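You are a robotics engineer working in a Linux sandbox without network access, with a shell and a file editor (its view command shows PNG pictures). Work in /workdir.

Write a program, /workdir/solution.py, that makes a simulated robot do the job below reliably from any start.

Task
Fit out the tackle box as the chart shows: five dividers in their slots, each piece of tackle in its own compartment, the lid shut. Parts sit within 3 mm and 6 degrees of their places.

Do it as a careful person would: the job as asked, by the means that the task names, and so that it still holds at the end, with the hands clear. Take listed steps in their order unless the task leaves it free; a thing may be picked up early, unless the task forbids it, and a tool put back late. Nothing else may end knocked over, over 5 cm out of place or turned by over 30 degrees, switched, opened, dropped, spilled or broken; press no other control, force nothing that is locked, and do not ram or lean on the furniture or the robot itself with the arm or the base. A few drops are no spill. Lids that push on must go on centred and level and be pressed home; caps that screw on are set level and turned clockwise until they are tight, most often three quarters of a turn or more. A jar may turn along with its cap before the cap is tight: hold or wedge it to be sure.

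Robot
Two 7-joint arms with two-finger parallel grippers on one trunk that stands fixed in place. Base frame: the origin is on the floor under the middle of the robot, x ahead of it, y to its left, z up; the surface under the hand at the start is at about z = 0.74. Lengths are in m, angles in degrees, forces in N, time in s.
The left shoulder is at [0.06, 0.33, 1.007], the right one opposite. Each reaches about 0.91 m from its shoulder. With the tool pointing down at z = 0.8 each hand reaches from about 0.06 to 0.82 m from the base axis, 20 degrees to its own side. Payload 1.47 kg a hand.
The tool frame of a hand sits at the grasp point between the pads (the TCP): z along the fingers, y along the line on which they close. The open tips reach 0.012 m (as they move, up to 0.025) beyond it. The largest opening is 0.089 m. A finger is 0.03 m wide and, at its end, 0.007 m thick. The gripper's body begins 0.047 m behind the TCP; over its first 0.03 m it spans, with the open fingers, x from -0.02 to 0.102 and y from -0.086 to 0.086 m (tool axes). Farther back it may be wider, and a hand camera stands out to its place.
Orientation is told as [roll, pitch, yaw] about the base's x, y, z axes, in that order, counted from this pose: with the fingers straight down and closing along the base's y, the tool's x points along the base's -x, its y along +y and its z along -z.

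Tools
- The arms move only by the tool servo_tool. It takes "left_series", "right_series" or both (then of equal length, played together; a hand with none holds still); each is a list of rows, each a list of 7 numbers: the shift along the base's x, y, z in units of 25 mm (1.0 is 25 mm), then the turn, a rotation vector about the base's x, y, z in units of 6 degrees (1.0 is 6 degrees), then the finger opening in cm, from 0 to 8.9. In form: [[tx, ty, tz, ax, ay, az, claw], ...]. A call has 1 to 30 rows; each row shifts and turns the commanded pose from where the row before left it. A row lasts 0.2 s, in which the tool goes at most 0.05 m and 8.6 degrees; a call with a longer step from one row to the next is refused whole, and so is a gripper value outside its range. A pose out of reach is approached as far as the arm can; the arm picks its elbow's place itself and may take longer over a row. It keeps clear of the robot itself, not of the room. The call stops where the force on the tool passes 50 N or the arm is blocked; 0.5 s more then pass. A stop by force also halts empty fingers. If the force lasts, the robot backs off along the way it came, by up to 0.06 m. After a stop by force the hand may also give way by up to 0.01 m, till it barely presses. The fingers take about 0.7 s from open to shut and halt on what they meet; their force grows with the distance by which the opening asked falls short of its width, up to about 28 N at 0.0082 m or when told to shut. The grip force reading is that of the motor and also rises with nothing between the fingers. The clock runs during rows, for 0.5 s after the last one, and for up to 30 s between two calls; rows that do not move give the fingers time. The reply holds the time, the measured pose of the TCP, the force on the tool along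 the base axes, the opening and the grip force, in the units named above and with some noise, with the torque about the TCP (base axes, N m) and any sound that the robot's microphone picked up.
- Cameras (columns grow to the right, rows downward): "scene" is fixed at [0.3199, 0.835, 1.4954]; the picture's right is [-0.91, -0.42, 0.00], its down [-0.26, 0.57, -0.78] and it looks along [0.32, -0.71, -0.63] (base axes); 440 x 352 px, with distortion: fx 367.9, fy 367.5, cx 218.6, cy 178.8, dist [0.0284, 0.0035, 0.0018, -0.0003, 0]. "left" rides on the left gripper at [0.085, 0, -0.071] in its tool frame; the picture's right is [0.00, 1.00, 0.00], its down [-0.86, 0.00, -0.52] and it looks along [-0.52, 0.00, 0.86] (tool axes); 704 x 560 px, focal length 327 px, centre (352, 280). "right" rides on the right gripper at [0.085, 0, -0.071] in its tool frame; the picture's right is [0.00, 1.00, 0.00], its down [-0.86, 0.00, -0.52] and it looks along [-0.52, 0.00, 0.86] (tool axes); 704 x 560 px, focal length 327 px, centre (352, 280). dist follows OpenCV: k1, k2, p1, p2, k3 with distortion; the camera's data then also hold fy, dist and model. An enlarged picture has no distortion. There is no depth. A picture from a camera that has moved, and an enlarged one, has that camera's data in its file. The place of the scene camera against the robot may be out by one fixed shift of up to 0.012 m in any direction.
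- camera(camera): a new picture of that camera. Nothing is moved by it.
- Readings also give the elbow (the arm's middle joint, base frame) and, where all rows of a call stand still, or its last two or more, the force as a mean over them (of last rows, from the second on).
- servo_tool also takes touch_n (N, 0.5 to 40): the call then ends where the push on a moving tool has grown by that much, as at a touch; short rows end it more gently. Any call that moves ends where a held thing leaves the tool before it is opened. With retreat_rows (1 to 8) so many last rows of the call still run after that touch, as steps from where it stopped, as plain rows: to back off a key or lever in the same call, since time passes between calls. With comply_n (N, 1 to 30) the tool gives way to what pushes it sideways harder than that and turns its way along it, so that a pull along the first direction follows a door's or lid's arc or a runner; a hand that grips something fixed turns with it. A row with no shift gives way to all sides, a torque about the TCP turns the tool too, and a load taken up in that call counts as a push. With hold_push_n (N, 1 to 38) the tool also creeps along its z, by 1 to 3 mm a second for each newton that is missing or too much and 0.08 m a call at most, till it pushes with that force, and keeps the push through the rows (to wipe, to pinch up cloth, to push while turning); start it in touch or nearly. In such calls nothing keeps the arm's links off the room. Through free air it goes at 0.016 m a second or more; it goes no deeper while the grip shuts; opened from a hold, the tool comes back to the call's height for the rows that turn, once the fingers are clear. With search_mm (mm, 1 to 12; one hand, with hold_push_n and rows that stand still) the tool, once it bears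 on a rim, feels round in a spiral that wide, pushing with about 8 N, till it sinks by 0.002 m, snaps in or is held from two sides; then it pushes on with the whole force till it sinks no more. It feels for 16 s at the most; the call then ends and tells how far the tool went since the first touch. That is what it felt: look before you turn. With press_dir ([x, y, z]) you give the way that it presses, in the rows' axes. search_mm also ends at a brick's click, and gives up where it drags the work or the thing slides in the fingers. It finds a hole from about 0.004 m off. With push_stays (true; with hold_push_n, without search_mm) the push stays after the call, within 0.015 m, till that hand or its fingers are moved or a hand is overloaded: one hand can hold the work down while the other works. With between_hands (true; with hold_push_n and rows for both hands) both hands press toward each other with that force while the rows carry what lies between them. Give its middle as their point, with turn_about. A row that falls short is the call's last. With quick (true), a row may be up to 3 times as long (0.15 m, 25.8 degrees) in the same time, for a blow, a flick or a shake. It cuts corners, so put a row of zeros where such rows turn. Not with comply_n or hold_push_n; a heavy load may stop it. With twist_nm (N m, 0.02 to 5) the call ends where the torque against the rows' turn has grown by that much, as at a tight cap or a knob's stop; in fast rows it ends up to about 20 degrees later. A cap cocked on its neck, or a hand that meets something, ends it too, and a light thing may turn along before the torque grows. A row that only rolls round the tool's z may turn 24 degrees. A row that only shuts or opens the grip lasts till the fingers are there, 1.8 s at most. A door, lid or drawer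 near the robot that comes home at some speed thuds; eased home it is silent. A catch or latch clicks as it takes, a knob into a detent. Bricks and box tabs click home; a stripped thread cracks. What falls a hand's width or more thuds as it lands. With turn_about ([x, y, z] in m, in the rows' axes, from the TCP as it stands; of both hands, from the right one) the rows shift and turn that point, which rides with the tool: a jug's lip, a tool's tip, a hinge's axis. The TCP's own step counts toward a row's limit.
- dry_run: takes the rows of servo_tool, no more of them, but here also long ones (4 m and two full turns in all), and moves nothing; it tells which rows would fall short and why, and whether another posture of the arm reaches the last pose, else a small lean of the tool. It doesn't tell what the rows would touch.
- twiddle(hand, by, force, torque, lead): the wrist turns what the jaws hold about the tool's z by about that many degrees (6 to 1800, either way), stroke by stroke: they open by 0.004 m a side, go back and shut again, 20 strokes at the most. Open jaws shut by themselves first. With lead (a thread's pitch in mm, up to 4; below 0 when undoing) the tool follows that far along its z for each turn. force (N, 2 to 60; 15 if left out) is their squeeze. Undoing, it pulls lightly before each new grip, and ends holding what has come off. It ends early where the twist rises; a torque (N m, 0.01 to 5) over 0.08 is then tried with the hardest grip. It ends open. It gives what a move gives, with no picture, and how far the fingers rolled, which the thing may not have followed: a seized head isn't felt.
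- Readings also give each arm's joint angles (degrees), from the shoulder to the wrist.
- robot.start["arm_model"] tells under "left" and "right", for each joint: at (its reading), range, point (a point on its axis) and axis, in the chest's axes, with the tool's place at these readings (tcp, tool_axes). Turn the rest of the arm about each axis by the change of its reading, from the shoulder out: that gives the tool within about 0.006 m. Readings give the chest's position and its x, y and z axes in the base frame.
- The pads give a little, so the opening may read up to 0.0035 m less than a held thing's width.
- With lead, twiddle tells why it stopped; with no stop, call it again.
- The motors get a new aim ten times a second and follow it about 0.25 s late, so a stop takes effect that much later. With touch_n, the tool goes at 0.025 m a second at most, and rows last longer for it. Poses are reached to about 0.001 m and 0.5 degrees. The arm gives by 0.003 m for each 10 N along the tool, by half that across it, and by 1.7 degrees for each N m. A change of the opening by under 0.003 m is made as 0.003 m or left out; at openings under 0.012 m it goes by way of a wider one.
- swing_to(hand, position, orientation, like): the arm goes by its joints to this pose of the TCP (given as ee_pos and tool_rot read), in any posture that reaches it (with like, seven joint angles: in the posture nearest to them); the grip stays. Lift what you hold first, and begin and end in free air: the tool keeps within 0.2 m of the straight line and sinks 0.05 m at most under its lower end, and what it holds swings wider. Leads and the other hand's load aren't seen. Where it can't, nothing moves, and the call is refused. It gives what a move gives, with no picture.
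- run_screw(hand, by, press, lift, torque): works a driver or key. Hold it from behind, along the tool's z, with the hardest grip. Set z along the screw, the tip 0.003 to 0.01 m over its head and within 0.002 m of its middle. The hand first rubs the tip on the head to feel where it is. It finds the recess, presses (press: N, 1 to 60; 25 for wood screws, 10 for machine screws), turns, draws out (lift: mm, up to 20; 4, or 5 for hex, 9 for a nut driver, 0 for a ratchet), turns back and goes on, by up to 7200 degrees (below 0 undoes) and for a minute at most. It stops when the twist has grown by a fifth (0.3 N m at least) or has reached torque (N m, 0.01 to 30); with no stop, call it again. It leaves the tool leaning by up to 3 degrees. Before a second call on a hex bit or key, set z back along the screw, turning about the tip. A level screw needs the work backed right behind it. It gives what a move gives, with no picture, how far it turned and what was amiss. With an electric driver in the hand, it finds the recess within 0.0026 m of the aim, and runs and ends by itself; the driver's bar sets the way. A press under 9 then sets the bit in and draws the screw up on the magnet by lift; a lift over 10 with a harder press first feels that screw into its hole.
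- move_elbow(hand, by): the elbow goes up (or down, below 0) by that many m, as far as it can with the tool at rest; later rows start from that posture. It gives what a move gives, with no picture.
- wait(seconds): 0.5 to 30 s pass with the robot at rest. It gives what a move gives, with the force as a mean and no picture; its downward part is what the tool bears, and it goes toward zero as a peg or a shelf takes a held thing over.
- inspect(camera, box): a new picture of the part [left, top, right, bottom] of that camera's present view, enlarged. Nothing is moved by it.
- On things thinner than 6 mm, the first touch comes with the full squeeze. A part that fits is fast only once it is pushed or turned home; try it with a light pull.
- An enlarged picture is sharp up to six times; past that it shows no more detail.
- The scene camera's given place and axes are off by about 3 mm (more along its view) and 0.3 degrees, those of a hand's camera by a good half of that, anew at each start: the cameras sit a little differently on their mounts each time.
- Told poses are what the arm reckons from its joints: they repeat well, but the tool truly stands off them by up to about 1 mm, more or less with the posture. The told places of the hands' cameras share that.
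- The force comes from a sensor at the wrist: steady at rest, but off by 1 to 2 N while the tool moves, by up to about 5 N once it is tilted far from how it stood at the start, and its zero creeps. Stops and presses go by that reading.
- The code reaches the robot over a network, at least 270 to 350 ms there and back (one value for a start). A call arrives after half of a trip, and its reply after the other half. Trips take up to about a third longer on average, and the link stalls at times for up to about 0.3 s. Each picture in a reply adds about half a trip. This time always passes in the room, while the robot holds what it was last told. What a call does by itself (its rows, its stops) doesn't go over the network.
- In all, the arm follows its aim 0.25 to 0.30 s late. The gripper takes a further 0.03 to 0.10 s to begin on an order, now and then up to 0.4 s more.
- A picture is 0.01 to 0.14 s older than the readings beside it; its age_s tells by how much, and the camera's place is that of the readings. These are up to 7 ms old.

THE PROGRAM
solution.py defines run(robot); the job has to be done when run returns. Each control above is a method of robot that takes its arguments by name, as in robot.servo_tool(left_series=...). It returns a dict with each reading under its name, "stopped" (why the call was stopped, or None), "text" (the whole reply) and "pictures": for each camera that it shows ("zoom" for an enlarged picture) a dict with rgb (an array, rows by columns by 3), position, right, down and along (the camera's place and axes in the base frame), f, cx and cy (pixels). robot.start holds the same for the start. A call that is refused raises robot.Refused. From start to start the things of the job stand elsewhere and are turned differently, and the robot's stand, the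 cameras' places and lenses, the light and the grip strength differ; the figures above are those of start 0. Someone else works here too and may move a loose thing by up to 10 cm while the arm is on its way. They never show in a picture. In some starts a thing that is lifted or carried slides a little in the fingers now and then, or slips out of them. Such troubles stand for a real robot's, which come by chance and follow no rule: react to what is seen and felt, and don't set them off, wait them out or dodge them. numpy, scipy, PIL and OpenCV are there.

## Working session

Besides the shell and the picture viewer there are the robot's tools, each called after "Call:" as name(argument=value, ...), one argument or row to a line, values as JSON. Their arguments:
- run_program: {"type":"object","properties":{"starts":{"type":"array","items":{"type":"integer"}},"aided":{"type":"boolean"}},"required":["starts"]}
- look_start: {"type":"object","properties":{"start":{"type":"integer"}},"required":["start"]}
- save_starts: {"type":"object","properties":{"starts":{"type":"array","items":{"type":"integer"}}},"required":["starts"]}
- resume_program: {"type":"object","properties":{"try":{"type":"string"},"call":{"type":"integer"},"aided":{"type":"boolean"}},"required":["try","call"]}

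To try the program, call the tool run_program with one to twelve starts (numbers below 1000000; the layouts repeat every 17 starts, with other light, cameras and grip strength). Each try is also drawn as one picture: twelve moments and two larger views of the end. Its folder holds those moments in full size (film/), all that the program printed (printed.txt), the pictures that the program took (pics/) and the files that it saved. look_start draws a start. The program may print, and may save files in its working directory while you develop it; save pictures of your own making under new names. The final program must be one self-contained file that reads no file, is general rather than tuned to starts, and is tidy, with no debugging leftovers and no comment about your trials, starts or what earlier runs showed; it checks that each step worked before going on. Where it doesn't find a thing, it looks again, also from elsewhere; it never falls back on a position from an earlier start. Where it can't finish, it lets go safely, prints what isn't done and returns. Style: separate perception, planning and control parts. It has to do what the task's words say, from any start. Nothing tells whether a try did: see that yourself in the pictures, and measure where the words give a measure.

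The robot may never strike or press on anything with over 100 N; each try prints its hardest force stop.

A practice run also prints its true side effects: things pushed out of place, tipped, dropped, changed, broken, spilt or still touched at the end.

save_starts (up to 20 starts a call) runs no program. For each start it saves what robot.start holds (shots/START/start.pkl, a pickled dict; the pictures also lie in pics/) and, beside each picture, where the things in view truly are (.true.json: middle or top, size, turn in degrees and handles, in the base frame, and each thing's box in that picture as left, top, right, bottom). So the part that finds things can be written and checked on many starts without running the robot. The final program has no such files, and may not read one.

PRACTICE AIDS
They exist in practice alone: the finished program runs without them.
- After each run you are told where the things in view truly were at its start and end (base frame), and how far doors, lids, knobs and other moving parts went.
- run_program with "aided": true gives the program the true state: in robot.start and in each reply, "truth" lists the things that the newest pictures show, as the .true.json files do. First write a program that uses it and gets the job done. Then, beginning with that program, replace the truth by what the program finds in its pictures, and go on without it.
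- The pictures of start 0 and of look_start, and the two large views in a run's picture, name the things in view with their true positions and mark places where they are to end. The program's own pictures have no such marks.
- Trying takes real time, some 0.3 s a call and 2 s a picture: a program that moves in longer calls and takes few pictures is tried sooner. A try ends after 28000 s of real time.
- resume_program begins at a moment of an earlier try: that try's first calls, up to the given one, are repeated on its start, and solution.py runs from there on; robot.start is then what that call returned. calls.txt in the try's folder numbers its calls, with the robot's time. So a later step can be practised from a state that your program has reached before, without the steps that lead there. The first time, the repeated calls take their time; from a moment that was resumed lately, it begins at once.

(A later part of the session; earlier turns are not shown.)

```bash
cd /workdir; cat src/m_control.py src/p_handle.py
```

```text
# ======================================================================================================================
# Control
# ======================================================================================================================

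ROW_SHIFT, ROW_TURN, MAX_ROWS = 0.025, 6.0, 30
HOME_JOINTS = [-20.0, -30.0, 0.0, 139.0, 0.0, 71.0, -160.0]


class Setback(Exception):
    """A step that didn't work out; the job goes on from what is seen next."""


class Lost(Setback):
    """A thing that was looked for everywhere."""


class Rig:
    """The robot with its latest readings and its two hands."""

    def __init__(self, robot):
        self.robot = robot
        self.readings = dict(robot.start)
        self.hands = self.left, self.right = Hand(self, "left"), Hand(self, "right")

    def call(self, control, **arguments):
        try:
            reply = getattr(self.robot, control)(**arguments)
        except self.robot.Refused as refusal:
            raise Setback(f"{control} was refused: {refusal}") from refusal
        if control != "dry_run":
            self.readings.update(reply)
        return reply


class Hand:
    """One arm with its gripper and camera."""

    def __init__(self, rig, side):
        self.rig, self.side = rig, side
        self.sign = 1 if side == "left" else -1
        self.reach = Reach.of(rig.readings, side)
        self.first_picture = rig.readings["pictures"].get(side) or self.picture()
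        self.white = np.ones(3, np.float32)
        self.mount_error = Pose()
        self.asked_gap = WIDE_OPEN
        self.load = None

    def reading(self, name):
        return self.rig.readings[f"{self.side}_{name}"]

    @property
    def other(self):
        return self.rig.right if self is self.rig.left else self.rig.left

    @property
    def pose(self):
        angles = Rotation.from_euler("xyz", self.reading("tool_rot"), degrees=True)
        return Pose(np.array(self.reading("ee_pos"), float), angles.as_matrix() @ FINGERS_DOWN)

    @property
    def gap(self):
        return float(self.reading("finger_gap"))

    @property
    def blocks(self):
        return hand_blocks(self.pose, self.gap)

    @property
    def wound_yaw(self):
        """The tool's yaw, counted on through full turns as the last joint counts it."""
        expected = heading(self.pose.p - self.reading("elbow")) + self.sign * (180 + self.reading("joint angles")[6])
        return expected + wrap(lean_and_yaw(self.pose.R)[1] - expected)

    def picture(self):
        return self.rig.call("camera", camera=self.side)["pictures"][self.side]

    def look(self, at=None, zoom=1.0):
        """A new view; with a zoom, of the part of the picture round a point."""
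        if at is None:
            picture = self.picture()
        else:
            size = np.array(self.first_picture["rgb"].shape[1::-1])
            local = (self.pose @ CAMERA).local(at)
            middle = local[:2] / local[2] * self.first_picture["f"] + size / 2
            corner = np.clip(middle - size / zoom / 2, 0, size - size / zoom)
            box = [int(value) for value in (*corner, *(corner + size / zoom))]
            picture = self.rig.call("inspect", camera=self.side, box=box)["pictures"]["zoom"]
        return View(picture, self.side, self.mount_error, self.white, self.blocks + self.other.blocks)

    def rows(self, poses, gaps):
        return [[*map(float, (end.p - start.p) / ROW_SHIFT), *map(float, turn_vector(end.R @ start.R.T) / ROW_TURN),
                 100 * float(min(gap, WIDE_OPEN))] for start, end, gap in zip([self.pose, *poses], poses, gaps)]

    def play(self, poses, gaps, **options):
        """Goes through the poses, one a row; gives why it was stopped, or None.

        Each further call begins with the last pose of the one before, which makes up for any lag.
        """
        for first in range(0, max(len(poses) - 1, 1), MAX_ROWS - 1):
            rows = self.rows(poses[first:first + MAX_ROWS], gaps[first:first + MAX_ROWS])
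            self.asked_gap = rows[-1][-1] / 100
            reply = self.rig.call("servo_tool", **{f"{self.side}_series": rows}, **options)
            if reply["stopped"] or self.pose.apart(poses[first + len(rows) - 1])[0] > 0.008:
                return reply["stopped"] or "the arm fell short"
        return None

    def move(self, *goals, gap=None, step=0.04, **options):
        poses = self.reach.sweep(self.pose, self.wound_yaw, goals, step, min(7.5, step * 400))
        return self.play(poses, [self.asked_gap if gap is None else gap] * len(poses), **options)

    def grip(self, gap):
        self.play([self.pose], [gap])

    def can_reach(self, *goals):
        poses = self.reach.sweep(self.pose, self.wound_yaw, goals, 0.3, 60.0)
        reply = self.rig.call("dry_run", **{f"{self.side}_series": self.rows(poses, [self.asked_gap] * len(poses))})
        return "fall short" not in reply["text"]

    def holds(self, width):
        """Whether the shut fingers have stopped on a thing of about that width."""
        return max(0.6 * width - 0.002, 0.0012) < self.gap < width + 0.006

    def is_pinching(self):
        """Whether fingers that aren't told to shut press on something between them."""
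        return self.reading("grip_force") > 0.7

    def check_load(self):
        if self.load is not None and not self.holds(self.load.width):
            raise Setback(f"the {self.load.kind.name} slipped out")


class Mover:
    """Takes the hands from place to place round what stands on the table."""

    def __init__(self, rig, scene):
        self.rig, self.scene = rig, scene

    def route(self, hand, goal, gap):
        obstacles = self.scene.obstacles() + [block.grown(0.015) for block in hand.other.blocks]
        return plan_route(hand.reach, hand.pose, hand.wound_yaw, goal, max(gap, hand.gap), obstacles, hand.load)

    def travel(self, hand, goal, gap=None):
        """Takes a hand to a goal; if it doesn't get there, again with its partner parked, then from a new posture."""
        gap = hand.asked_gap if gap is None else gap
        self.make_room(hand, goal)
        for number in range(3):
            route = self.route(hand, goal, gap)
            stopped = hand.move(*route, gap=gap) if route else "it has no free way"
            hand.check_load()
            shift, angle = hand.pose.apart(goal)
            if shift < 0.004 and angle < 3:
                return
            if number == 0 and hand.other.load is None:
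                self.park(hand.other)
            elif number == 1 and route:
                self.park(hand, afresh=True)
        raise Setback(f"the {hand.side} hand didn't arrive: {stopped}")

    def travel_to_any(self, hand, goals, gap):
        """Goes to the first of the goals that the arm can reach, and gives its number."""
        for afresh, (number, goal) in product((False, True), enumerate(goals)):
            if afresh and number == 0:
                self.park(hand, afresh)
            self.make_room(hand, goal)
            route = self.route(hand, goal, gap)
            if route and hand.can_reach(*route):
                self.travel(hand, goal, gap)
                return number
        raise Setback(f"the {hand.side} hand can't get where it should")

    @staticmethod
    def is_in_the_way(other, hand, goal):
        """Whether the other hand, at a pose, would hinder a hand at its goal."""
        return (hand.sign * (other.p[1] - goal.p[1]) > -0.08
                or hand_clearance(goal, WIDE_OPEN, hand_blocks(other, WIDE_OPEN), 0.06) < 0.05)

    def make_room(self, hand, goal):
        if hand.other.load is None and self.is_in_the_way(hand.other.pose, hand, goal):
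            self.park(hand.other)

    @staticmethod
    def home(hand):
        return tool_pose([0.36, 0.46 * hand.sign, 1.0], 40 * hand.sign)

    def is_parked(self, hand):
        return hand.pose.apart(self.home(hand))[0] < 0.02

    def park(self, hand, afresh=False):
        """Takes a hand to its side of the robot; afresh, or if its joints don't let it get there, in a new posture."""
        home = self.home(hand)
        if not self.is_parked(hand):
            hand.move(*(self.route(hand, home, hand.asked_gap) or [hand.pose.raised(0.1), home]))
        if not self.is_parked(hand):
            hand.move(hand.pose.at_height(max(hand.pose.p[2], home.p[2])))
        if (afresh or not self.is_parked(hand)) and hand.pose.p[2] > home.p[2] - 0.1:
            self.rig.call("swing_to", hand=hand.side, position=home.p.tolist(), like=HOME_JOINTS,
                          orientation=[0.0, 0.0, float(lean_and_yaw(home.R)[1])])

    def unwind(self, hand):
        """Brings the elbow back over the arm's line, from which it drifts until the shoulder's joint is at its end."""
        if abs(hand.reading("joint angles")[2]) > 55:
            self.park(hand, afresh=True)

    def is_posted(self, hand, bearings):
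        return any(hand.pose.apart(post)[0] < 0.04 for post in watch_posts(self.scene.box, hand.sign, bearings))

    def post(self, hand, bearings):
        """Brings a hand to where its camera watches the box."""
        if not self.is_posted(hand, bearings):
            self.travel_to_any(hand, watch_posts(self.scene.box, hand.sign, bearings), WIDE_OPEN)

    def stand_by(self, hand, goal, bearings):
        """Has the other hand watch the box, or park if it would hinder this hand's way to a goal there."""
        posts = watch_posts(self.scene.box, hand.other.sign, bearings)
        if posts and not self.is_in_the_way(posts[0], hand, goal):
            self.post(hand.other, bearings)
        else:
            self.park(hand.other)


class Handler:
    """Picks things up, puts them down and works the lid."""

    def __init__(self, scout):
        self.scout, self.mover, self.rig, self.scene = scout, scout.mover, scout.rig, scout.scene
        self.failed = []

    def choose(self, thing, rests, bearings=()):
        """The best hand, grasp and release for bringing a thing to one of the rests, or None.

        Grasps like one that has failed are left out. With bearings, the other hand is sent to watch the box.
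        """
        refused = {hand: [] for hand in self.rig.hands}

        def plans(hand):
            unseen = all(view.side != hand.side for view in thing.views)
            transfers = plan_transfers(hand.reach, thing, rests, self.scene.obstacles(thing))
            for cost, (grasp, release) in islice(transfers, 150):
                if len(refused[hand]) > 7:
                    return
                yield cost + 4 * unseen, hand, grasp, release

        for _, hand, grasp, release in heapq.merge(*map(plans, self.rig.hands), key=lambda plan: plan[0]):
            if any(is_alike(grasp.tool, tool) for tool in self.failed + refused[hand]):
                continue
            self.mover.unwind(hand)
            self.mover.stand_by(hand, grasp.tool, bearings)
            if hand.can_reach(hand.reach.within(grasp.tool.raised(0.1)), grasp.tool, grasp.tool.raised(0.06),
                              release.tool.raised(0.05), release.tool):
                return hand, grasp, release
            refused[hand].append(grasp.tool)
        return None

    def pick(self, hand, thing, grasp):
        """Takes a thing and lifts it."""
        name, width = thing.kind.name, grasp.load.width
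        self.mover.travel(hand, grasp.tool.shifted(-0.065 * grasp.way_in), max(grasp.opening, 0.05))
        planned = thing.pose
        if not self.scout.confirm(hand, thing):
            self.failed.append(grasp.tool)
            raise Setback(f"the {name} has moved")
        tool = thing.pose @ planned.inverse() @ grasp.tool
        hand.grip(grasp.opening)
        stopped = hand.move(tool.shifted(-0.03 * grasp.way_in), touch_n=12) or hand.move(tool, step=0.005, touch_n=6)
        blocked = stopped and hand.pose.apart(tool)[0] > 0.003
        if not blocked:
            hand.grip(0.0)
        if blocked or not hand.holds(width):
            hand.grip(grasp.opening)
            hand.move(tool.shifted(-0.06 * grasp.way_in), step=0.02)
            thing.views = ()
            self.failed.append(grasp.tool)
            raise Setback(f"the fingers {'were blocked at' if blocked else 'missed'} the {name}")
        hand.load = grasp.load.slid(hand.pose.inverse() @ tool @ grasp.load.pose, hand.gap)
        self.scene.things.remove(thing)
        hand.move(hand.pose.shifted(-0.015 * grasp.way_in), hand.pose.shifted(-0.055 * grasp.way_in), step=0.012)
        hand.check_load()

    def best_release(self, hand, rests, like=None):
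        """The best release of the load into one of the rests; with like, the tool is turned about as in that one."""
        load = hand.load
        rests = [rest for rest in rests if like is None or (rest.pose @ load.pose.inverse()).apart(like.tool)[1] < 45]
        for _, release in plan_releases(hand.reach, load, rests, self.scene.obstacles()):
            return release
        raise Setback(f"the {load.kind.name} can't be put down as it sits in the fingers")

    def bring_to_box(self, hand, release, bearings):
        """Carries the load to over the front lane, and has the other hand check that the box is still there."""
        hover, box = hover_pose(release.tool, hand.load, 0.024), self.scene.box
        depth = box.local(hover.p)[0] - lane_x(0)
        if (depth > 0.03 and not self.scene.is_over_box(hand.pose.p)) or not self.mover.is_posted(hand.other, bearings):
            self.mover.travel(hand, hover.shifted(-depth * box.R[:, 0]))
            self.mover.post(hand.other, bearings)
            self.scout.check_box(hand.other)

    def line_up(self, hand, rests_in, release):
        """Holds the load over its place in the box until measuring both no longer changes the release."""
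        release = self.best_release(hand, rests_in(self.scene.box), release)
        for _ in range(4):
            hover = hover_pose(release.tool, hand.load, 0.014)
            self.mover.travel(hand, hover)
            measured = self.scout.in_hand(hand)
            hand.check_load()
            release = self.best_release(hand, rests_in(self.scene.box), release)
            shift, angle = hover_pose(release.tool, hand.load, 0.014).apart(hover)
            if shift < 0.005 and angle < 4 and (measured or hand.load.kind is not DIVIDER):
                return release
        raise Setback(f"the {hand.load.kind.name} couldn't be lined up with its place")

    def put_in_box(self, hand, rests_in, release):
        """Lowers the load into its place in the box and lets go; where it catches, tries a little to either side."""
        for aside in (0, 0, 0.001, -0.001):
            release, load = self.line_up(hand, rests_in, release), hand.load
            way = (tilted_entry(release.tool, load, self.scene.box) if load.kind is DIVIDER
                   else straight_entry(release, load))
            hand.move(*(pose.shifted(aside * self.scene.box.R[:, 0]) for pose in way), step=0.005, touch_n=6)
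            hand.check_load()
            short = hand.pose.p[2] - release.tool.p[2]
            if short < 0.003 or (load.kind is not DIVIDER and release.drop + short < GENTLE_DROP):
                self.let_go(hand, load.opening, release.drop + short)
                return
            hand.move(hand.pose.at_height(hover_pose(release.tool, load, 0.014).p[2]), step=0.01)
        raise Setback(f"the {hand.load.kind.name} didn't go in")

    def put_on_table(self, hand, rests):
        release = self.best_release(hand, rests)
        self.mover.travel(hand, release.tool.raised(0.025))
        hand.move(release.tool.raised(-0.001 * (release.drop == 0)), step=0.005, touch_n=4)
        hand.check_load()
        self.let_go(hand, hand.load.width + 0.012, release.drop)

    def put_down_here(self, hand):
        """Lowers the load straight down until it touches, and lets go."""
        tool = hand.pose
        hand.move(tool.raised(TABLE_Z - hand.load.points(tool)[:, 2].min()), step=0.005, touch_n=4)
        self.let_go(hand, hand.load.opening, 0.0)

    def let_go(self, hand, opening, drop):
        """Opens the fingers until they pinch nothing and lifts them clear; the load should fall by the drop."""
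        kind = hand.load.kind
        self.scene.things.append(Sighting(kind, (hand.pose @ hand.load.pose).raised(-drop)))
        hand.load = None
        snug = kind in SNUG and drop > 0.008
        hand.grip(max(opening, 0.0248) if snug else opening)
        for _ in range(3):
            if snug:  # Once it has dropped, the fingers have room to come away from the walls.
                hand.grip(0.0212)
            if not hand.is_pinching():
                break
            hand.grip(hand.gap + 0.004)
            hand.move(hand.pose.raised(0.003))
        hand.move(hand.pose.raised(0.01), hand.pose.raised(0.055), step=0.012)

    def drag(self, hand, thing, goals):
        """Presses the shut fingers on a thing and draws it to one of the goals; tells whether there was a way."""
        for goal, way in islice(plan_drags(hand.reach, thing, goals, self.scene.obstacles(thing)), 30):
            if any(is_alike(way[0], tool) for tool in self.failed):
                continue
            self.failed.append(way[0])
            self.mover.make_room(hand, way[0])
            if hand.can_reach(hand.reach.within(way[0].raised(0.1)), way[0], way[-1]):
                break
        else:
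            return False
        self.mover.travel(hand, way[0].raised(0.06), 0.05)
        thing.views = ()
        if not sight_in_place([hand.look()], thing, self.scene.screens(thing)):
            raise Setback(f"the {thing.kind.name} has moved")
        hand.grip(0.0)
        touched = hand.move(way[0].raised(0.03), touch_n=12) or hand.move(way[0].raised(-0.006), step=0.005, touch_n=4)
        height = hand.pose.p[2] - way[0].p[2]
        below_rim = RIM_Z - 0.004 - crest_of(thing)[2] if self.scene.is_over_box(thing.pose.p) else 0.0
        if touched and height < max(0.007, below_rim):
            hand.move(*(pose.raised(height) for pose in way[1:]), step=0.003, hold_push_n=4)
            thing.pose = goal
        thing.match = 0.0
        hand.move(hand.pose.raised(0.01), hand.pose.raised(0.055), step=0.012)
        return True

    def draw_box_near(self):
        """Draws the box toward the robot if it stands too far off."""
        box = self.scene.box
        hand = min(self.rig.hands, key=lambda hand: np.linalg.norm(box.p - hand.reach.shoulder))
        way = plan_box_draw(hand.reach, box)
        if not way:
            return
        self.mover.travel(hand, way[0].raised(0.08), WIDE_OPEN)
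        seen = self.scout.check_box(hand)[1]
        if seen is not None and seen.apart(box)[0] < 0.008:
            hand.grip(0.0)
            if not (hand.move(way[0].raised(0.02), touch_n=12) or hand.move(way[0], step=0.005, touch_n=4)):
                hand.move(way[1], step=0.005, touch_n=15)
                self.scene.move_box(box.shifted(hand.pose.p - way[0].p + 0.016 * box.R[:, 0]))
            hand.move(hand.pose.shifted(0.004 * box.R[:, 0]), hand.pose.raised(0.08), step=0.012)
            hand.grip(WIDE_OPEN)
            self.scout.check_box(hand)
        raise Setback("the box stood too far off")

    def shut_lid(self):
        """Takes the lid's tab between the open fingers, leads it over and eases it down."""
        scene = self.scene
        options = [(cost, hand, way) for hand in self.rig.hands
                   for cost, way in plan_lid_ways(hand.reach, scene.box, scene.lid)]
        for _, hand, way in sorted(options, key=lambda option: option[0])[:24]:
            entry = way[0][0] @ Pose(np.array([0, 0, -0.05]))
            if not any(is_alike(entry, tool) for tool in self.failed) and hand.can_reach(
                    hand.reach.within(entry.raised(0.03)), *(pose for pose, _ in way[::4]), way[-1][0]):
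                break
        else:
            self.failed.clear()
            raise Setback("the lid is out of reach")
        self.failed.append(entry)
        self.mover.travel(hand, entry, way[0][1])
        if not hand.can_reach(*(pose for pose, _ in way[::4]), way[-1][0]):
            self.mover.park(hand, afresh=True)
            self.mover.travel(hand, entry, way[0][1])
        before = scene.box
        self.scout.watch(hand)
        if scene.box.apart(before)[0] > 0.008:
            raise Setback("the box has moved")
        poses, gaps = [scene.box @ before.inverse() @ pose for pose, _ in way], [gap for _, gap in way]
        stopped = hand.move(poses[0], step=0.006, touch_n=4) or hand.play(poses[1:], gaps[1:], touch_n=10)
        if stopped:
            hand.grip(hand.gap + 0.01)
        hand.move(hand.pose @ Pose(np.array([0, 0, -0.05])), step=0.01)
```

```bash
cd /workdir; cat src/q_job.py src/j_plan.py; cat dev/x47.py; cat dev/build.sh; cat dev/hooks.py
```

```text
# ======================================================================================================================
# The job
# ======================================================================================================================

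FACE_ON, ASLANT = (90, 75, 60), (60, 72, 50, 85)


class Job:
    """The steps of the task in their order, each tried again after a setback."""

    def __init__(self, robot):
        self.rig = Rig(robot)
        self.scene = Scene()
        self.mover = Mover(self.rig, self.scene)
        self.scout = Scout(self.mover)
        self.handler = Handler(self.scout)
        self.tried = Counter()

    def attempt(self, step, *arguments):
        """What a step gives, or None after a setback."""
        try:
            return step(*arguments)
        except (Setback, ValueError, cv2.error) as setback:
            print(f"Setback: {setback}.")
            self.tried["search"] += isinstance(setback, Lost)
            return None

    def persist(self, step, *arguments, tries=14):
        """Repeats a step until it tells that its aim is met."""
        self.handler.failed.clear()
        self.tried.clear()
        for _ in range(tries):
            if self.attempt(step, *arguments):
                return True
            self.free_hands()
            if self.tried["search"]:
                break
        return False

    def free_hands(self):
        """Sets down whatever the hands still hold, and notes where a lost thing should be looked for."""
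        for hand in self.rig.hands:
            if hand.load is not None and hand.holds(hand.load.width):
                rests = table_rests(self.scene, hand.load.kind, hand.pose @ hand.load.pose)
                self.attempt(self.handler.put_on_table, hand, rests)
            if hand.load is not None and hand.holds(hand.load.width):
                self.attempt(self.handler.put_down_here, hand)
            if hand.load is not None:
                self.scene.things.append(Sighting(hand.load.kind, (hand.pose @ hand.load.pose).at_height(BOARD_Z)))
                hand.load = None

    def get_ready(self):
        self.scout.balance_colours()
        self.scout.find_box()
        self.scout.calibrate(self.rig.left)
        self.scout.read_chart()
        self.scout.survey(self.rig.left, [DIVIDER])
        self.scout.calibrate(self.rig.right)
        self.scout.survey(self.rig.right, TACKLE)
        return True

    def place(self, thing, rests_in):
        """Brings a thing to one of its rests in the box and gives the hand that did it; None if there's no way."""
        bearings = FACE_ON if thing.kind is DIVIDER else ASLANT
        self.handler.draw_box_near()
        plan = self.handler.choose(thing, rests_in(self.scene.box), bearings)
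        if plan is None:
            return None
        hand, grasp, release = plan
        self.handler.pick(hand, thing, grasp)
        self.tried["entry"] += 1
        self.handler.bring_to_box(hand, release, bearings)
        self.handler.put_in_box(hand, rests_in, release)
        return hand

    def set_out(self, thing):
        """Moves a thing to where it lies better for the hands; tells whether there was a way."""
        plans = (self.handler.choose(thing, table_rests(self.scene, thing.kind, thing.pose, thing, righting))
                 for righting in (True, False))
        plan = next(filter(None, plans), None)
        if plan is None:
            return False
        hand, grasp, release = plan
        self.tried["set out"] += 1
        self.handler.pick(hand, thing, grasp)
        self.handler.put_on_table(hand, [release.rest])
        return True

    def draw_free(self, thing):
        """Draws a thing that can't be gripped where it lies a little way into the open."""
        for hand in self.scout.hands_for(thing.pose.p):
            if self.handler.drag(hand, thing, list(open_places(hand.reach, thing, self.scene))):
                return
        self.handler.failed.clear()
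        thing.views = ()
        raise Setback(f"no way to take the {thing.kind.name} was found")

    def tidy(self, thing, cell):
        """Improves how a thing lies in its compartment; tells whether anything was done.

        A thing is taken up and put in anew if it is turned wrongly, if drawing didn't bring it near enough, or if it is
        the float, which only rolls when it is drawn.
        """
        self.tried["tidying"] += 1
        kind, box, count = thing.kind, self.scene.box, self.tried["tidying"]
        if count > (5 if sits_right(thing, box, cell) else 9):
            return False
        neat = neat_pose(thing, box, cell)
        shift, angle = neat.apart(thing.pose)
        untidy = shift > (0.0018 if count < 3 and kind is not FLOAT else 0.0022) or angle > 4
        stubborn = count % 3 == 0 and shift > PLACE_SHIFT
        anew = not faces_right(thing, box, cell) or (untidy if kind is FLOAT else stubborn)
        if anew and self.place(thing, lambda now: compartment_rests(now, cell, kind)):
            return True
        return untidy and any(self.handler.drag(hand, thing, [(0.0, neat)]) for hand in self.scout.hands_for(neat.p))

    def fit_divider(self, slot):
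        """Takes a divider one step toward a slot; tells whether one sits there."""
        scene = self.scene
        if self.tried.pop("entry", 0):
            self.scout.check_slot(slot)
        if slot in scene.seated:
            return True
        thing = self.scout.find(DIVIDER)
        if scene.is_over_box(thing.pose.p):
            self.scout.check_slot(slot, thing.views)
            if slot in scene.seated:
                return True
        hand = self.place(thing, lambda box: slot_rests(box, *slot))
        if hand:
            hand.grip(WIDE_OPEN)
            self.scout.check_slot(slot, self.scout.watch(hand, divider_seat(scene.box, *slot).p, 3.0))
            del self.tried["entry"]
        elif not self.set_out(thing):
            self.draw_free(thing)
        return slot in scene.seated

    def pack(self, kind, if_easy):
        """Takes a piece of tackle one step toward its compartment; if_easy leaves it where that needs a detour."""
        scene, cell = self.scene, self.scene.chart.compartments[kind]
        thing = self.scout.find(kind)
        if scene.is_packed(kind):
            tidied = self.tidy(thing, cell)
            thing.views = ()
            return not tidied
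        if self.place(thing, lambda box: compartment_rests(box, cell, kind)):
            return False
        if if_easy and not scene.is_over_box(thing.pose.p):
            return True
        if not (self.tried["set out"] < 4 and self.set_out(thing)
                or self.place(thing, lambda box: compartment_rests(box, cell, kind, rough=True))):
            self.draw_free(thing)
        return False

    def review(self):
        self.scout.review_box()
        return True

    def shut(self):
        self.scout.look_at_lid()
        if self.scene.lid > 2:
            self.handler.draw_box_near()
            self.handler.shut_lid()
            self.scout.look_at_lid()
        return self.scene.lid <= 2

    def do(self):
        scene = self.scene
        if not self.persist(self.get_ready, tries=3):
            return
        for _ in range(2):
            for slot in sorted(scene.chart.slots, key=lambda slot: -slot[1]):
                self.persist(self.fit_divider, slot)
            for if_easy, kind in product((True, False), TACKLE):
                if not scene.is_packed(kind):
                    self.persist(self.pack, kind, if_easy)
            self.persist(self.review, tries=2)
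            if not self.missing():
                self.persist(self.shut, tries=5)
                return

    def missing(self):
        """What isn't in its place in the box."""
        scene = self.scene
        if scene.chart is None:
            return ["the dividers", "the tackle"]
        return ([f"the divider in lane {lane + 1}, slot {slot}" for lane, slot in scene.chart.slots
                 if (lane, slot) not in scene.seated]
                + [f"the {kind.name}" for kind in TACKLE if not scene.is_packed(kind)])

    def askew(self):
        """What lies in its compartment but not near enough to its place."""
        scene = self.scene
        return [f"lining up the {kind.name}" for kind in TACKLE if scene.is_packed(kind)
                and not sits_right(scene.things_of(kind)[0], scene.box, scene.chart.compartments[kind])]

    def finish(self):
        self.free_hands()
        for hand in self.rig.hands:
            self.attempt(self.mover.park, hand)
        undone = self.missing() + self.askew() + (["the lid"] if self.scene.lid > 2 else [])
        print(f"Not done: {'; '.join(undone)}." if undone else "The tackle box is fitted out and shut.")


def run(robot):
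    job = Job(robot)
    try:
        job.do()
    finally:
        job.finish()

# ======================================================================================================================
# Planning
# ======================================================================================================================

@dataclass(frozen=True, eq=False)
class Reach:
    """What one arm can reach, from its model."""
    shoulder: np.ndarray
    length: float
    wrist_back: float
    wrist_aside: float
    sign: int

    @staticmethod
    def of(readings, side):
        model = readings["arm_model"][side]
        points = np.array(model["point"])
        wrist = Pose(np.array(model["tcp"]), np.array(model["tool_axes"]).T).local(points[5])
        length = np.linalg.norm(points[3] - points[1]) + np.linalg.norm(points[5] - points[3])
        return Reach(points[1] + readings["chest position"], length, -wrist[2], np.hypot(*wrist[:2]),
                     1 if side == "left" else -1)

    def spare(self, tool):
        """How much farther the arm could stretch at that pose."""
        shoulder = tool.local(self.shoulder)
        return self.length - np.hypot(shoulder[2] + self.wrist_back, np.hypot(*shoulder[:2]) - self.wrist_aside)

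    def middle_yaw(self, tool):
        """The yaw at which the last joint is in the middle of its range of nearly one turn."""
        return heading(tool.p - self.wrist_back * tool.R[:, 2] - self.shoulder) + 180 * self.sign

    def within(self, tool, spare=0.02):
        """The pose, drawn toward the shoulder until the arm has that much to spare."""
        toward = unit((self.shoulder - tool.p) * [1, 1, 0])
        poses = (tool.shifted(toward * way) for way in np.arange(0, 0.4, 0.01))
        return next((pose for pose in poses if self.spare(pose) >= spare), tool)

    def strain(self, tool):
        """A cost for a pose that stretches the arm or winds up the wrist; infinite out of reach."""
        spare = self.spare(tool)
        if spare < 0.012:
            return np.inf
        spare_turn = 180 - abs(wrap(lean_and_yaw(tool.R)[1] - self.middle_yaw(tool)))
        return 150 * max(0.035 - spare, 0) + max(25 - spare_turn, 0) * (0.15 if spare > 0.08 else 0.4)

    def sweep(self, start, yaw, goals, step, turn_step=8.0):
        """Poses along straight moves through the goals, which turn the way round that the last joint allows."""
        poses = []
        for goal in goals:
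            lean, (last_lean, last_yaw) = lean_and_yaw(start.R)[0], lean_and_yaw(goal.R)
            last_yaw, middle = yaw + wrap(last_yaw - yaw), self.middle_yaw(goal)
            if abs(last_yaw - middle) > 183 and (abs(last_yaw - yaw) > 20 or np.linalg.norm(goal.p - start.p) > 0.12):
                last_yaw = middle + wrap(last_yaw - middle)
            angle = np.linalg.norm(last_lean - lean) + abs(last_yaw - yaw)
            count = int(np.ceil(max(np.linalg.norm(goal.p - start.p) / step, angle / turn_step, 1)))
            poses += [Pose(start.p + t * (goal.p - start.p),
                           turn(lean + t * (last_lean - lean)) @ spin(yaw + t * (last_yaw - yaw)) @ FINGERS_DOWN)
                      for t in np.arange(1, count + 1) / count]
            start, yaw = goal, last_yaw
        return poses


def lean_cost(rise):
    """A cost for a tool whose fingers point along a direction with that z."""
    return (np.degrees(np.arccos(np.clip(-rise, -1, 1))) / 12) ** 2


@lru_cache(maxsize=None)
def hand_points(fifths_of_mm):
    gap = fifths_of_mm / 5000
    return (np.concatenate([block.surface(0.004) for block in finger_blocks(gap)]),
            np.concatenate([block.surface(0.014) for block in body_blocks(gap)]))


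def finger_points(tool, gap):
    return tool.apply(hand_points(round(gap * 5000))[0])


def body_points(tool, gap):
    return tool.apply(hand_points(round(gap * 5000))[1])


def distances(points, obstacles, enough):
    """The least distance of the points from each obstacle that may be nearer than enough; below 0 inside it."""
    columns = np.ascontiguousarray(points.T)
    low, high = columns.min(1), columns.max(1)
    middle, radius = (low + high) / 2, np.linalg.norm(high - low) / 2
    return (float(obstacle.distance(points).min()) for obstacle in obstacles
            if obstacle.distance(middle) - radius < enough)


def clearance(points, obstacles, enough=0.03):
    return min([enough, *distances(points, obstacles, enough)])


def is_clear(points, obstacles, margin):
    return all(distance >= margin for distance in distances(points, obstacles, margin))


def hand_clearance(tool, gap, obstacles, enough=0.03):
    return clearance(body_points(tool, gap), obstacles, clearance(finger_points(tool, gap), obstacles, enough))


def nearby(obstacles, point, radius):
    """The obstacles within a radius of a point, nearest first."""
    return sorted((obstacle for obstacle in obstacles if obstacle.distance(point) < radius),
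                  key=lambda obstacle: obstacle.distance(point))


_S['limit']=215
_mv=Hand.move
def _m2(self,*g,**k):
    r=_mv(self,*g,**k)
    if self.load is not None and self.load.kind is DIVIDER and k.get('touch_n')==6:
        sc=_S['job'].scene; d=sc.box.inverse()@self.pose@self.load.pose
        _log('ENTRY',r and r[:40],'div in box',(d.p*1000).round(1),turn_vector(d.R).round(1),'F',(np.array(self.reading('ft_force'))@sc.box.R).round(1),'T',self.reading('ft_torque'),'tool',_t(self.pose))
        if r:
            self.look(); self.other.look((self.pose@self.load.pose).p,4.0)
    return r
Hand.move=_m2
def _verdict(job): pass
#!/bin/bash
# build.sh [extra files]: library -> dev/lib.py ; library + extra -> solution.py
cd /workdir; cat src/*.py > dev/lib.py
if [ "$1" == "lib" ]; then exit; fi
cat src/*.py "$@" > solution.py

# ---- dev hooks
import pickle as _pk, time as _tm, traceback as _tb
_S=dict(n=0,truth={},job=None,t0=_tm.time(),div=[],log=open('log.txt','w'),stops=0)
_KEY={'minnow':'minnow','pencil':'pencil','crank':'crank','popper':'popper','sinker':'sinker','bead tub':'tub','float':'float','leader spool':'spool','divider':'yellow divider'}
def _log(*a):
    print('[%d %.0fs]'%(_S['n'],_S['job'].rig.readings['t'] if _S['job'] else 0),*a,file=_S['log'],flush=True)
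_print=print
def print(*a,**k):
    if 'file' not in k: _print('[%d]'%_S['n'],*[str(x)[:150] for x in a]); _log('PRINT',*a)
    else: _print(*a,**k)
_call=Rig.call
def _c(self,control,**a):
    _S['n']+=1
    if _S['n']==_S.get('limit',1150): raise KeyboardInterrupt
    r=_call(self,control,**a)
    if r.get('truth') and control in('camera','inspect'):
        _S['last']=r['truth']
    extra=[l[:160] for l in r['text'].split('\n') if control=='servo_tool' and not l.startswith(('left_','right_','chest','t:')) and 'joints allow' not in l and l.strip()]
    if extra: _log('  reply',str(extra)[:130])
    if control=='dry_run' and 'fall short' in r['text']: _log('  dry',r['text'][:200].replace('\n',' '))
    if control=='swing_to': _log('unwound',a['hand'],_v(r[a['hand']+'_joint angles']))
    return r
Rig.call=_c
_look=Hand.look
def _l(self,at=None,zoom=1.0):
    v=_look(self,at,zoom); sc=_S['job'].scene; v.n=_S['n']; v.truth=_S.get('last')
    if _S.get('keep',True):
        _pk.dump(dict(pic=dict(rgb=(v.rgb*self.white*255).round().astype(np.uint8),position=v.camera.p,right=v.camera.R[:,0],down=v.camera.R[:,1],along=v.camera.R[:,2],f=v.focal,cx=v.centre[0]+.5,cy=v.centre[1]+.5),white=self.white,hands=[(b.pose.p,b.pose.R,b.half) for b in v.hands],truth=v.truth,box=sc.box and (sc.box.p,sc.box.R),side=self.side,seated=set(sc.seated),things=[(t.kind.name,t.pose.p,t.pose.R,t.match) for t in sc.things],tool=(self.pose.p,self.pose.R),load=self.load and (self.load.kind.name,self.load.pose.p,self.load.pose.R,self.load.width),board=sc.board and (sc.board.p,sc.board.R),rack=sc.rack and (sc.rack.p,sc.rack.R)),open('v%03d.pkl'%v.n,'wb'))
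    return v
Hand.look=_l
def _tr(kind,p):
    c=[t for t in (_S.get('last') or []) if _KEY[kind.name] in t['name']]
    return min(c,key=lambda t:np.linalg.norm(np.array(t['centre'])-p)) if c else None
def _v(a): return ','.join('%.0f'%x for x in a)
def _err(kind,pose):
    t=_tr(kind,pose.p); tilt=angle_between(pose.R[:,2],UP)
    if not t: return 'at %s y%.0f t%.0f'%(_v(pose.p*1000),pose.yaw,tilt)
    return 'err %s yaw %.0f tilt %.0f/%s'%(_v((pose.p-t['centre'])*1000),wrap(pose.yaw-t['yaw']-(90 if kind is DIVIDER else 180),180 if kind is DIVIDER else 360) if kind.form!='round' else 0,tilt,t['tilt'])
def _wrap(cls,name,after=None,before=None):
    f=getattr(cls,name); static=isinstance(cls.__dict__[name],staticmethod)
    def g(*a,**k):
        if before: before(*a,**k)
        t=_tm.time(); r=f(*a,**k); _S['dt']=_tm.time()-t
        if after: after(r,*a,**k)
        return r
    setattr(cls,name,staticmethod(g) if static else g)
def _t(p): return '%s y%.0f l%.0f'%(_v(p.p*1000),lean_and_yaw(p.R)[1],angle_between(p.R[:,2],-UP))
def _inbox(s,t):
    if t.kind is DIVIDER or not s.scene.is_over_box(t.pose.p): return ''
    c=s.scene.chart.compartments[t.kind]; return 'OFF %s y%.0f'%(_v((s.scene.box.local(t.pose.p)-c.middle)[:2]*1000),wrap(t.pose.yaw-s.scene.box.yaw-90))
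_wrap(Scout,'inspect',lambda r,s,t:_log('inspect',r,t.kind.name,'m%.2f'%t.match,_err(t.kind,t.pose),_inbox(s,t),[v.n for v in t.views]))
_wrap(Scout,'confirm',lambda r,s,h,t:_log('confirm',r,'m%.2f %s'%(t.match,_err(t.kind,t.pose))))
_wrap(Scout,'in_hand',lambda r,s,h:_log('in_hand',r,_err(h.load.kind,h.pose@h.load.pose),'moved %.1fmm %.1fdeg'%(1000*_S['held'].apart(h.load.pose)[0],_S['held'].apart(h.load.pose)[1]),'gap',h.gap),lambda s,h:_S.update(held=h.load.pose))
_wrap(Scout,'survey',lambda r,s,h,k,w=False:_log('survey',h.side,w,' '.join('%s %.2f'%(t.kind.name[:3],t.match) for t in s.scene.things if t.kind in k),'board',s.scene.board and _v(s.scene.board.p*1000),'rack',s.scene.rack and _v(s.scene.rack.p*1000)))
_wrap(Scout,'calibrate',lambda r,s,h:_log('cal',h.side,h.mount_error.p.round(4),turn_vector(h.mount_error.R).round(2),s.scene.box.p.round(4),round(s.scene.box.yaw,1)))
_wrap(Scout,'read_chart',lambda r,s:_log('chart',s.scene.chart.slots,[(c.lane,c.left,c.head) for c in s.scene.chart.compartments.values()]))
_wrap(Scout,'check_slot',lambda r,s,sl,v=None:_log('slot',sl,sl in s.scene.seated,_err(DIVIDER,divider_seat(s.scene.box,*sl))))
_wrap(Handler,'choose',lambda r,s,t,re,b=():_log('choose',t.kind.name,'%.0fs'%_S['dt'],r and '%s %s open %.0f/%.1f -> %s drop %.0f shift %.0f'%(r[0].side,_t(r[1].tool),1000*r[1].opening,1000*r[1].load.width,_t(r[2].tool),1000*r[2].drop,1000*np.linalg.norm(r[2].shift))))
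_wrap(Handler,'pick',lambda r,s,h,t,g:_log('picked gap',h.gap))
_wrap(Handler,'drag',lambda r,s,h,t,g:(print if r else _log)('drag',t.kind.name,r,len(g),_t(h.pose),'%.0fs'%_S['dt']))
_wrap(Handler,'put_on_table',lambda r,s,h,t:print('set down',s.scene.things[-1].kind.name,_v(s.scene.things[-1].pose.p*1000)))
_wrap(Handler,'let_go',None,lambda s,h,o,d:_log('let go',_t(h.pose),'drop %.0f'%(1000*d),'F',h.reading('ft_force')))
_gr=Hand.grip
def _g(self,gap):
    g=self.gap; _gr(self,gap)
    if _S.get('letting'): _log('   grip',g,'ask %.4f'%gap,'->',self.gap)
Hand.grip=_g
_wrap(Handler,'let_go',lambda r,s,h,o,d:(_S.update(letting=0),_log('   lifted F',h.reading('ft_force'))),lambda *a:_S.update(letting=1))
_wrap(Scout,'look_at_lid',lambda r,s:_log('lid',s.scene.lid,[t.get('now') for t in _S.get('last') or [] if 'lid' in t['name']]))
_mb=Scene.move_box
def _m(self,box):
    if self.box is not None and self.box.apart(box)[0]>0.006: print('box moved',_v((box.p-self.box.p)*1000))
    _mb(self,box)
Scene.move_box=_m
_att=Job.attempt
def _a(self,step,*a):
    def g(*a):
        try: return step(*a)
        except (ValueError,cv2.error): _print(_tb.format_exc()[-700:]); raise
    return _att(self,g,*a)
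Job.attempt=_a
def _verdict(job):
    T={}
    for cam in ('scene','left','right'):
        for t in job.rig.call('camera',camera=cam).get('truth') or []: T[t['name'],str(t['centre'])]=t
    T=list(T.values()); b=[t for t in T if t['name']=='tackle box']
    if not b: return
    box=level_pose(*b[0]['centre'][:2],RIM_Z,b[0]['yaw']+90); out=[]
    for k,c in job.scene.chart.compartments.items():
        for t in T:
            if _KEY[k.name] in t['name']:
                d=(box.local(t['centre'])-c.middle)*1000; out.append('%s %.0f,%.0f,%.0f%s t%d'%(k.name[:3],d[0],d[1],d[2]+33-1000*k.half[2],' y%d'%wrap(t['yaw']+180-box.yaw-90) if k.form=='long' else '',t['tilt']))
    _print('END',' | '.join(out),'lid',[t['now'] for t in T if 'lid' in t['name']])
def _main(job): job.do()
def run(robot):
    job=_S['job']=Job(robot)
    try:
        _main(job)
    except (Exception,KeyboardInterrupt): _print(_tb.format_exc()[-900:])
    finally:
        if job.scene.chart: _verdict(job)
        job.finish()
        _print('calls',_S['n'],'t',job.rig.readings['t'],'real %.0f'%(_tm.time()-_S['t0']))
```

```bash
cd /workdir; ls runs | tail -30; d=$(ls -d runs/064*475*); echo $d; cat $d/printed.txt | head -30; grep -n "" $d/calls.txt | sed -n '1,3p'; wc -l $d/calls.txt
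```

```text
059_start457
059_start458
059_start459
059_start460
059_start461
059_start462
059_start463
059_start464
059_start465
060_start462
061_start462
062_start462
063_start462
064_start466
064_start467
064_start468
064_start469
064_start470
064_start471
064_start472
064_start473
064_start474
064_start475
065_start470
066_start467
066_start472
067_start472
068_start472
069_start472
070_start472
runs/064_start475
Setback: the fingers missed the crank.
Setback: the float slipped out.
Setback: the float wasn't found.
Setback: the float wasn't found.
Setback: the float wasn't found.
Setback: the float wasn't found.
Not done: the float; the lid.
1:1 2.7 s servo_tool
2:2 3.0 s camera
3:3 6.0 s servo_tool
736 runs/064_start475/calls.txt
```

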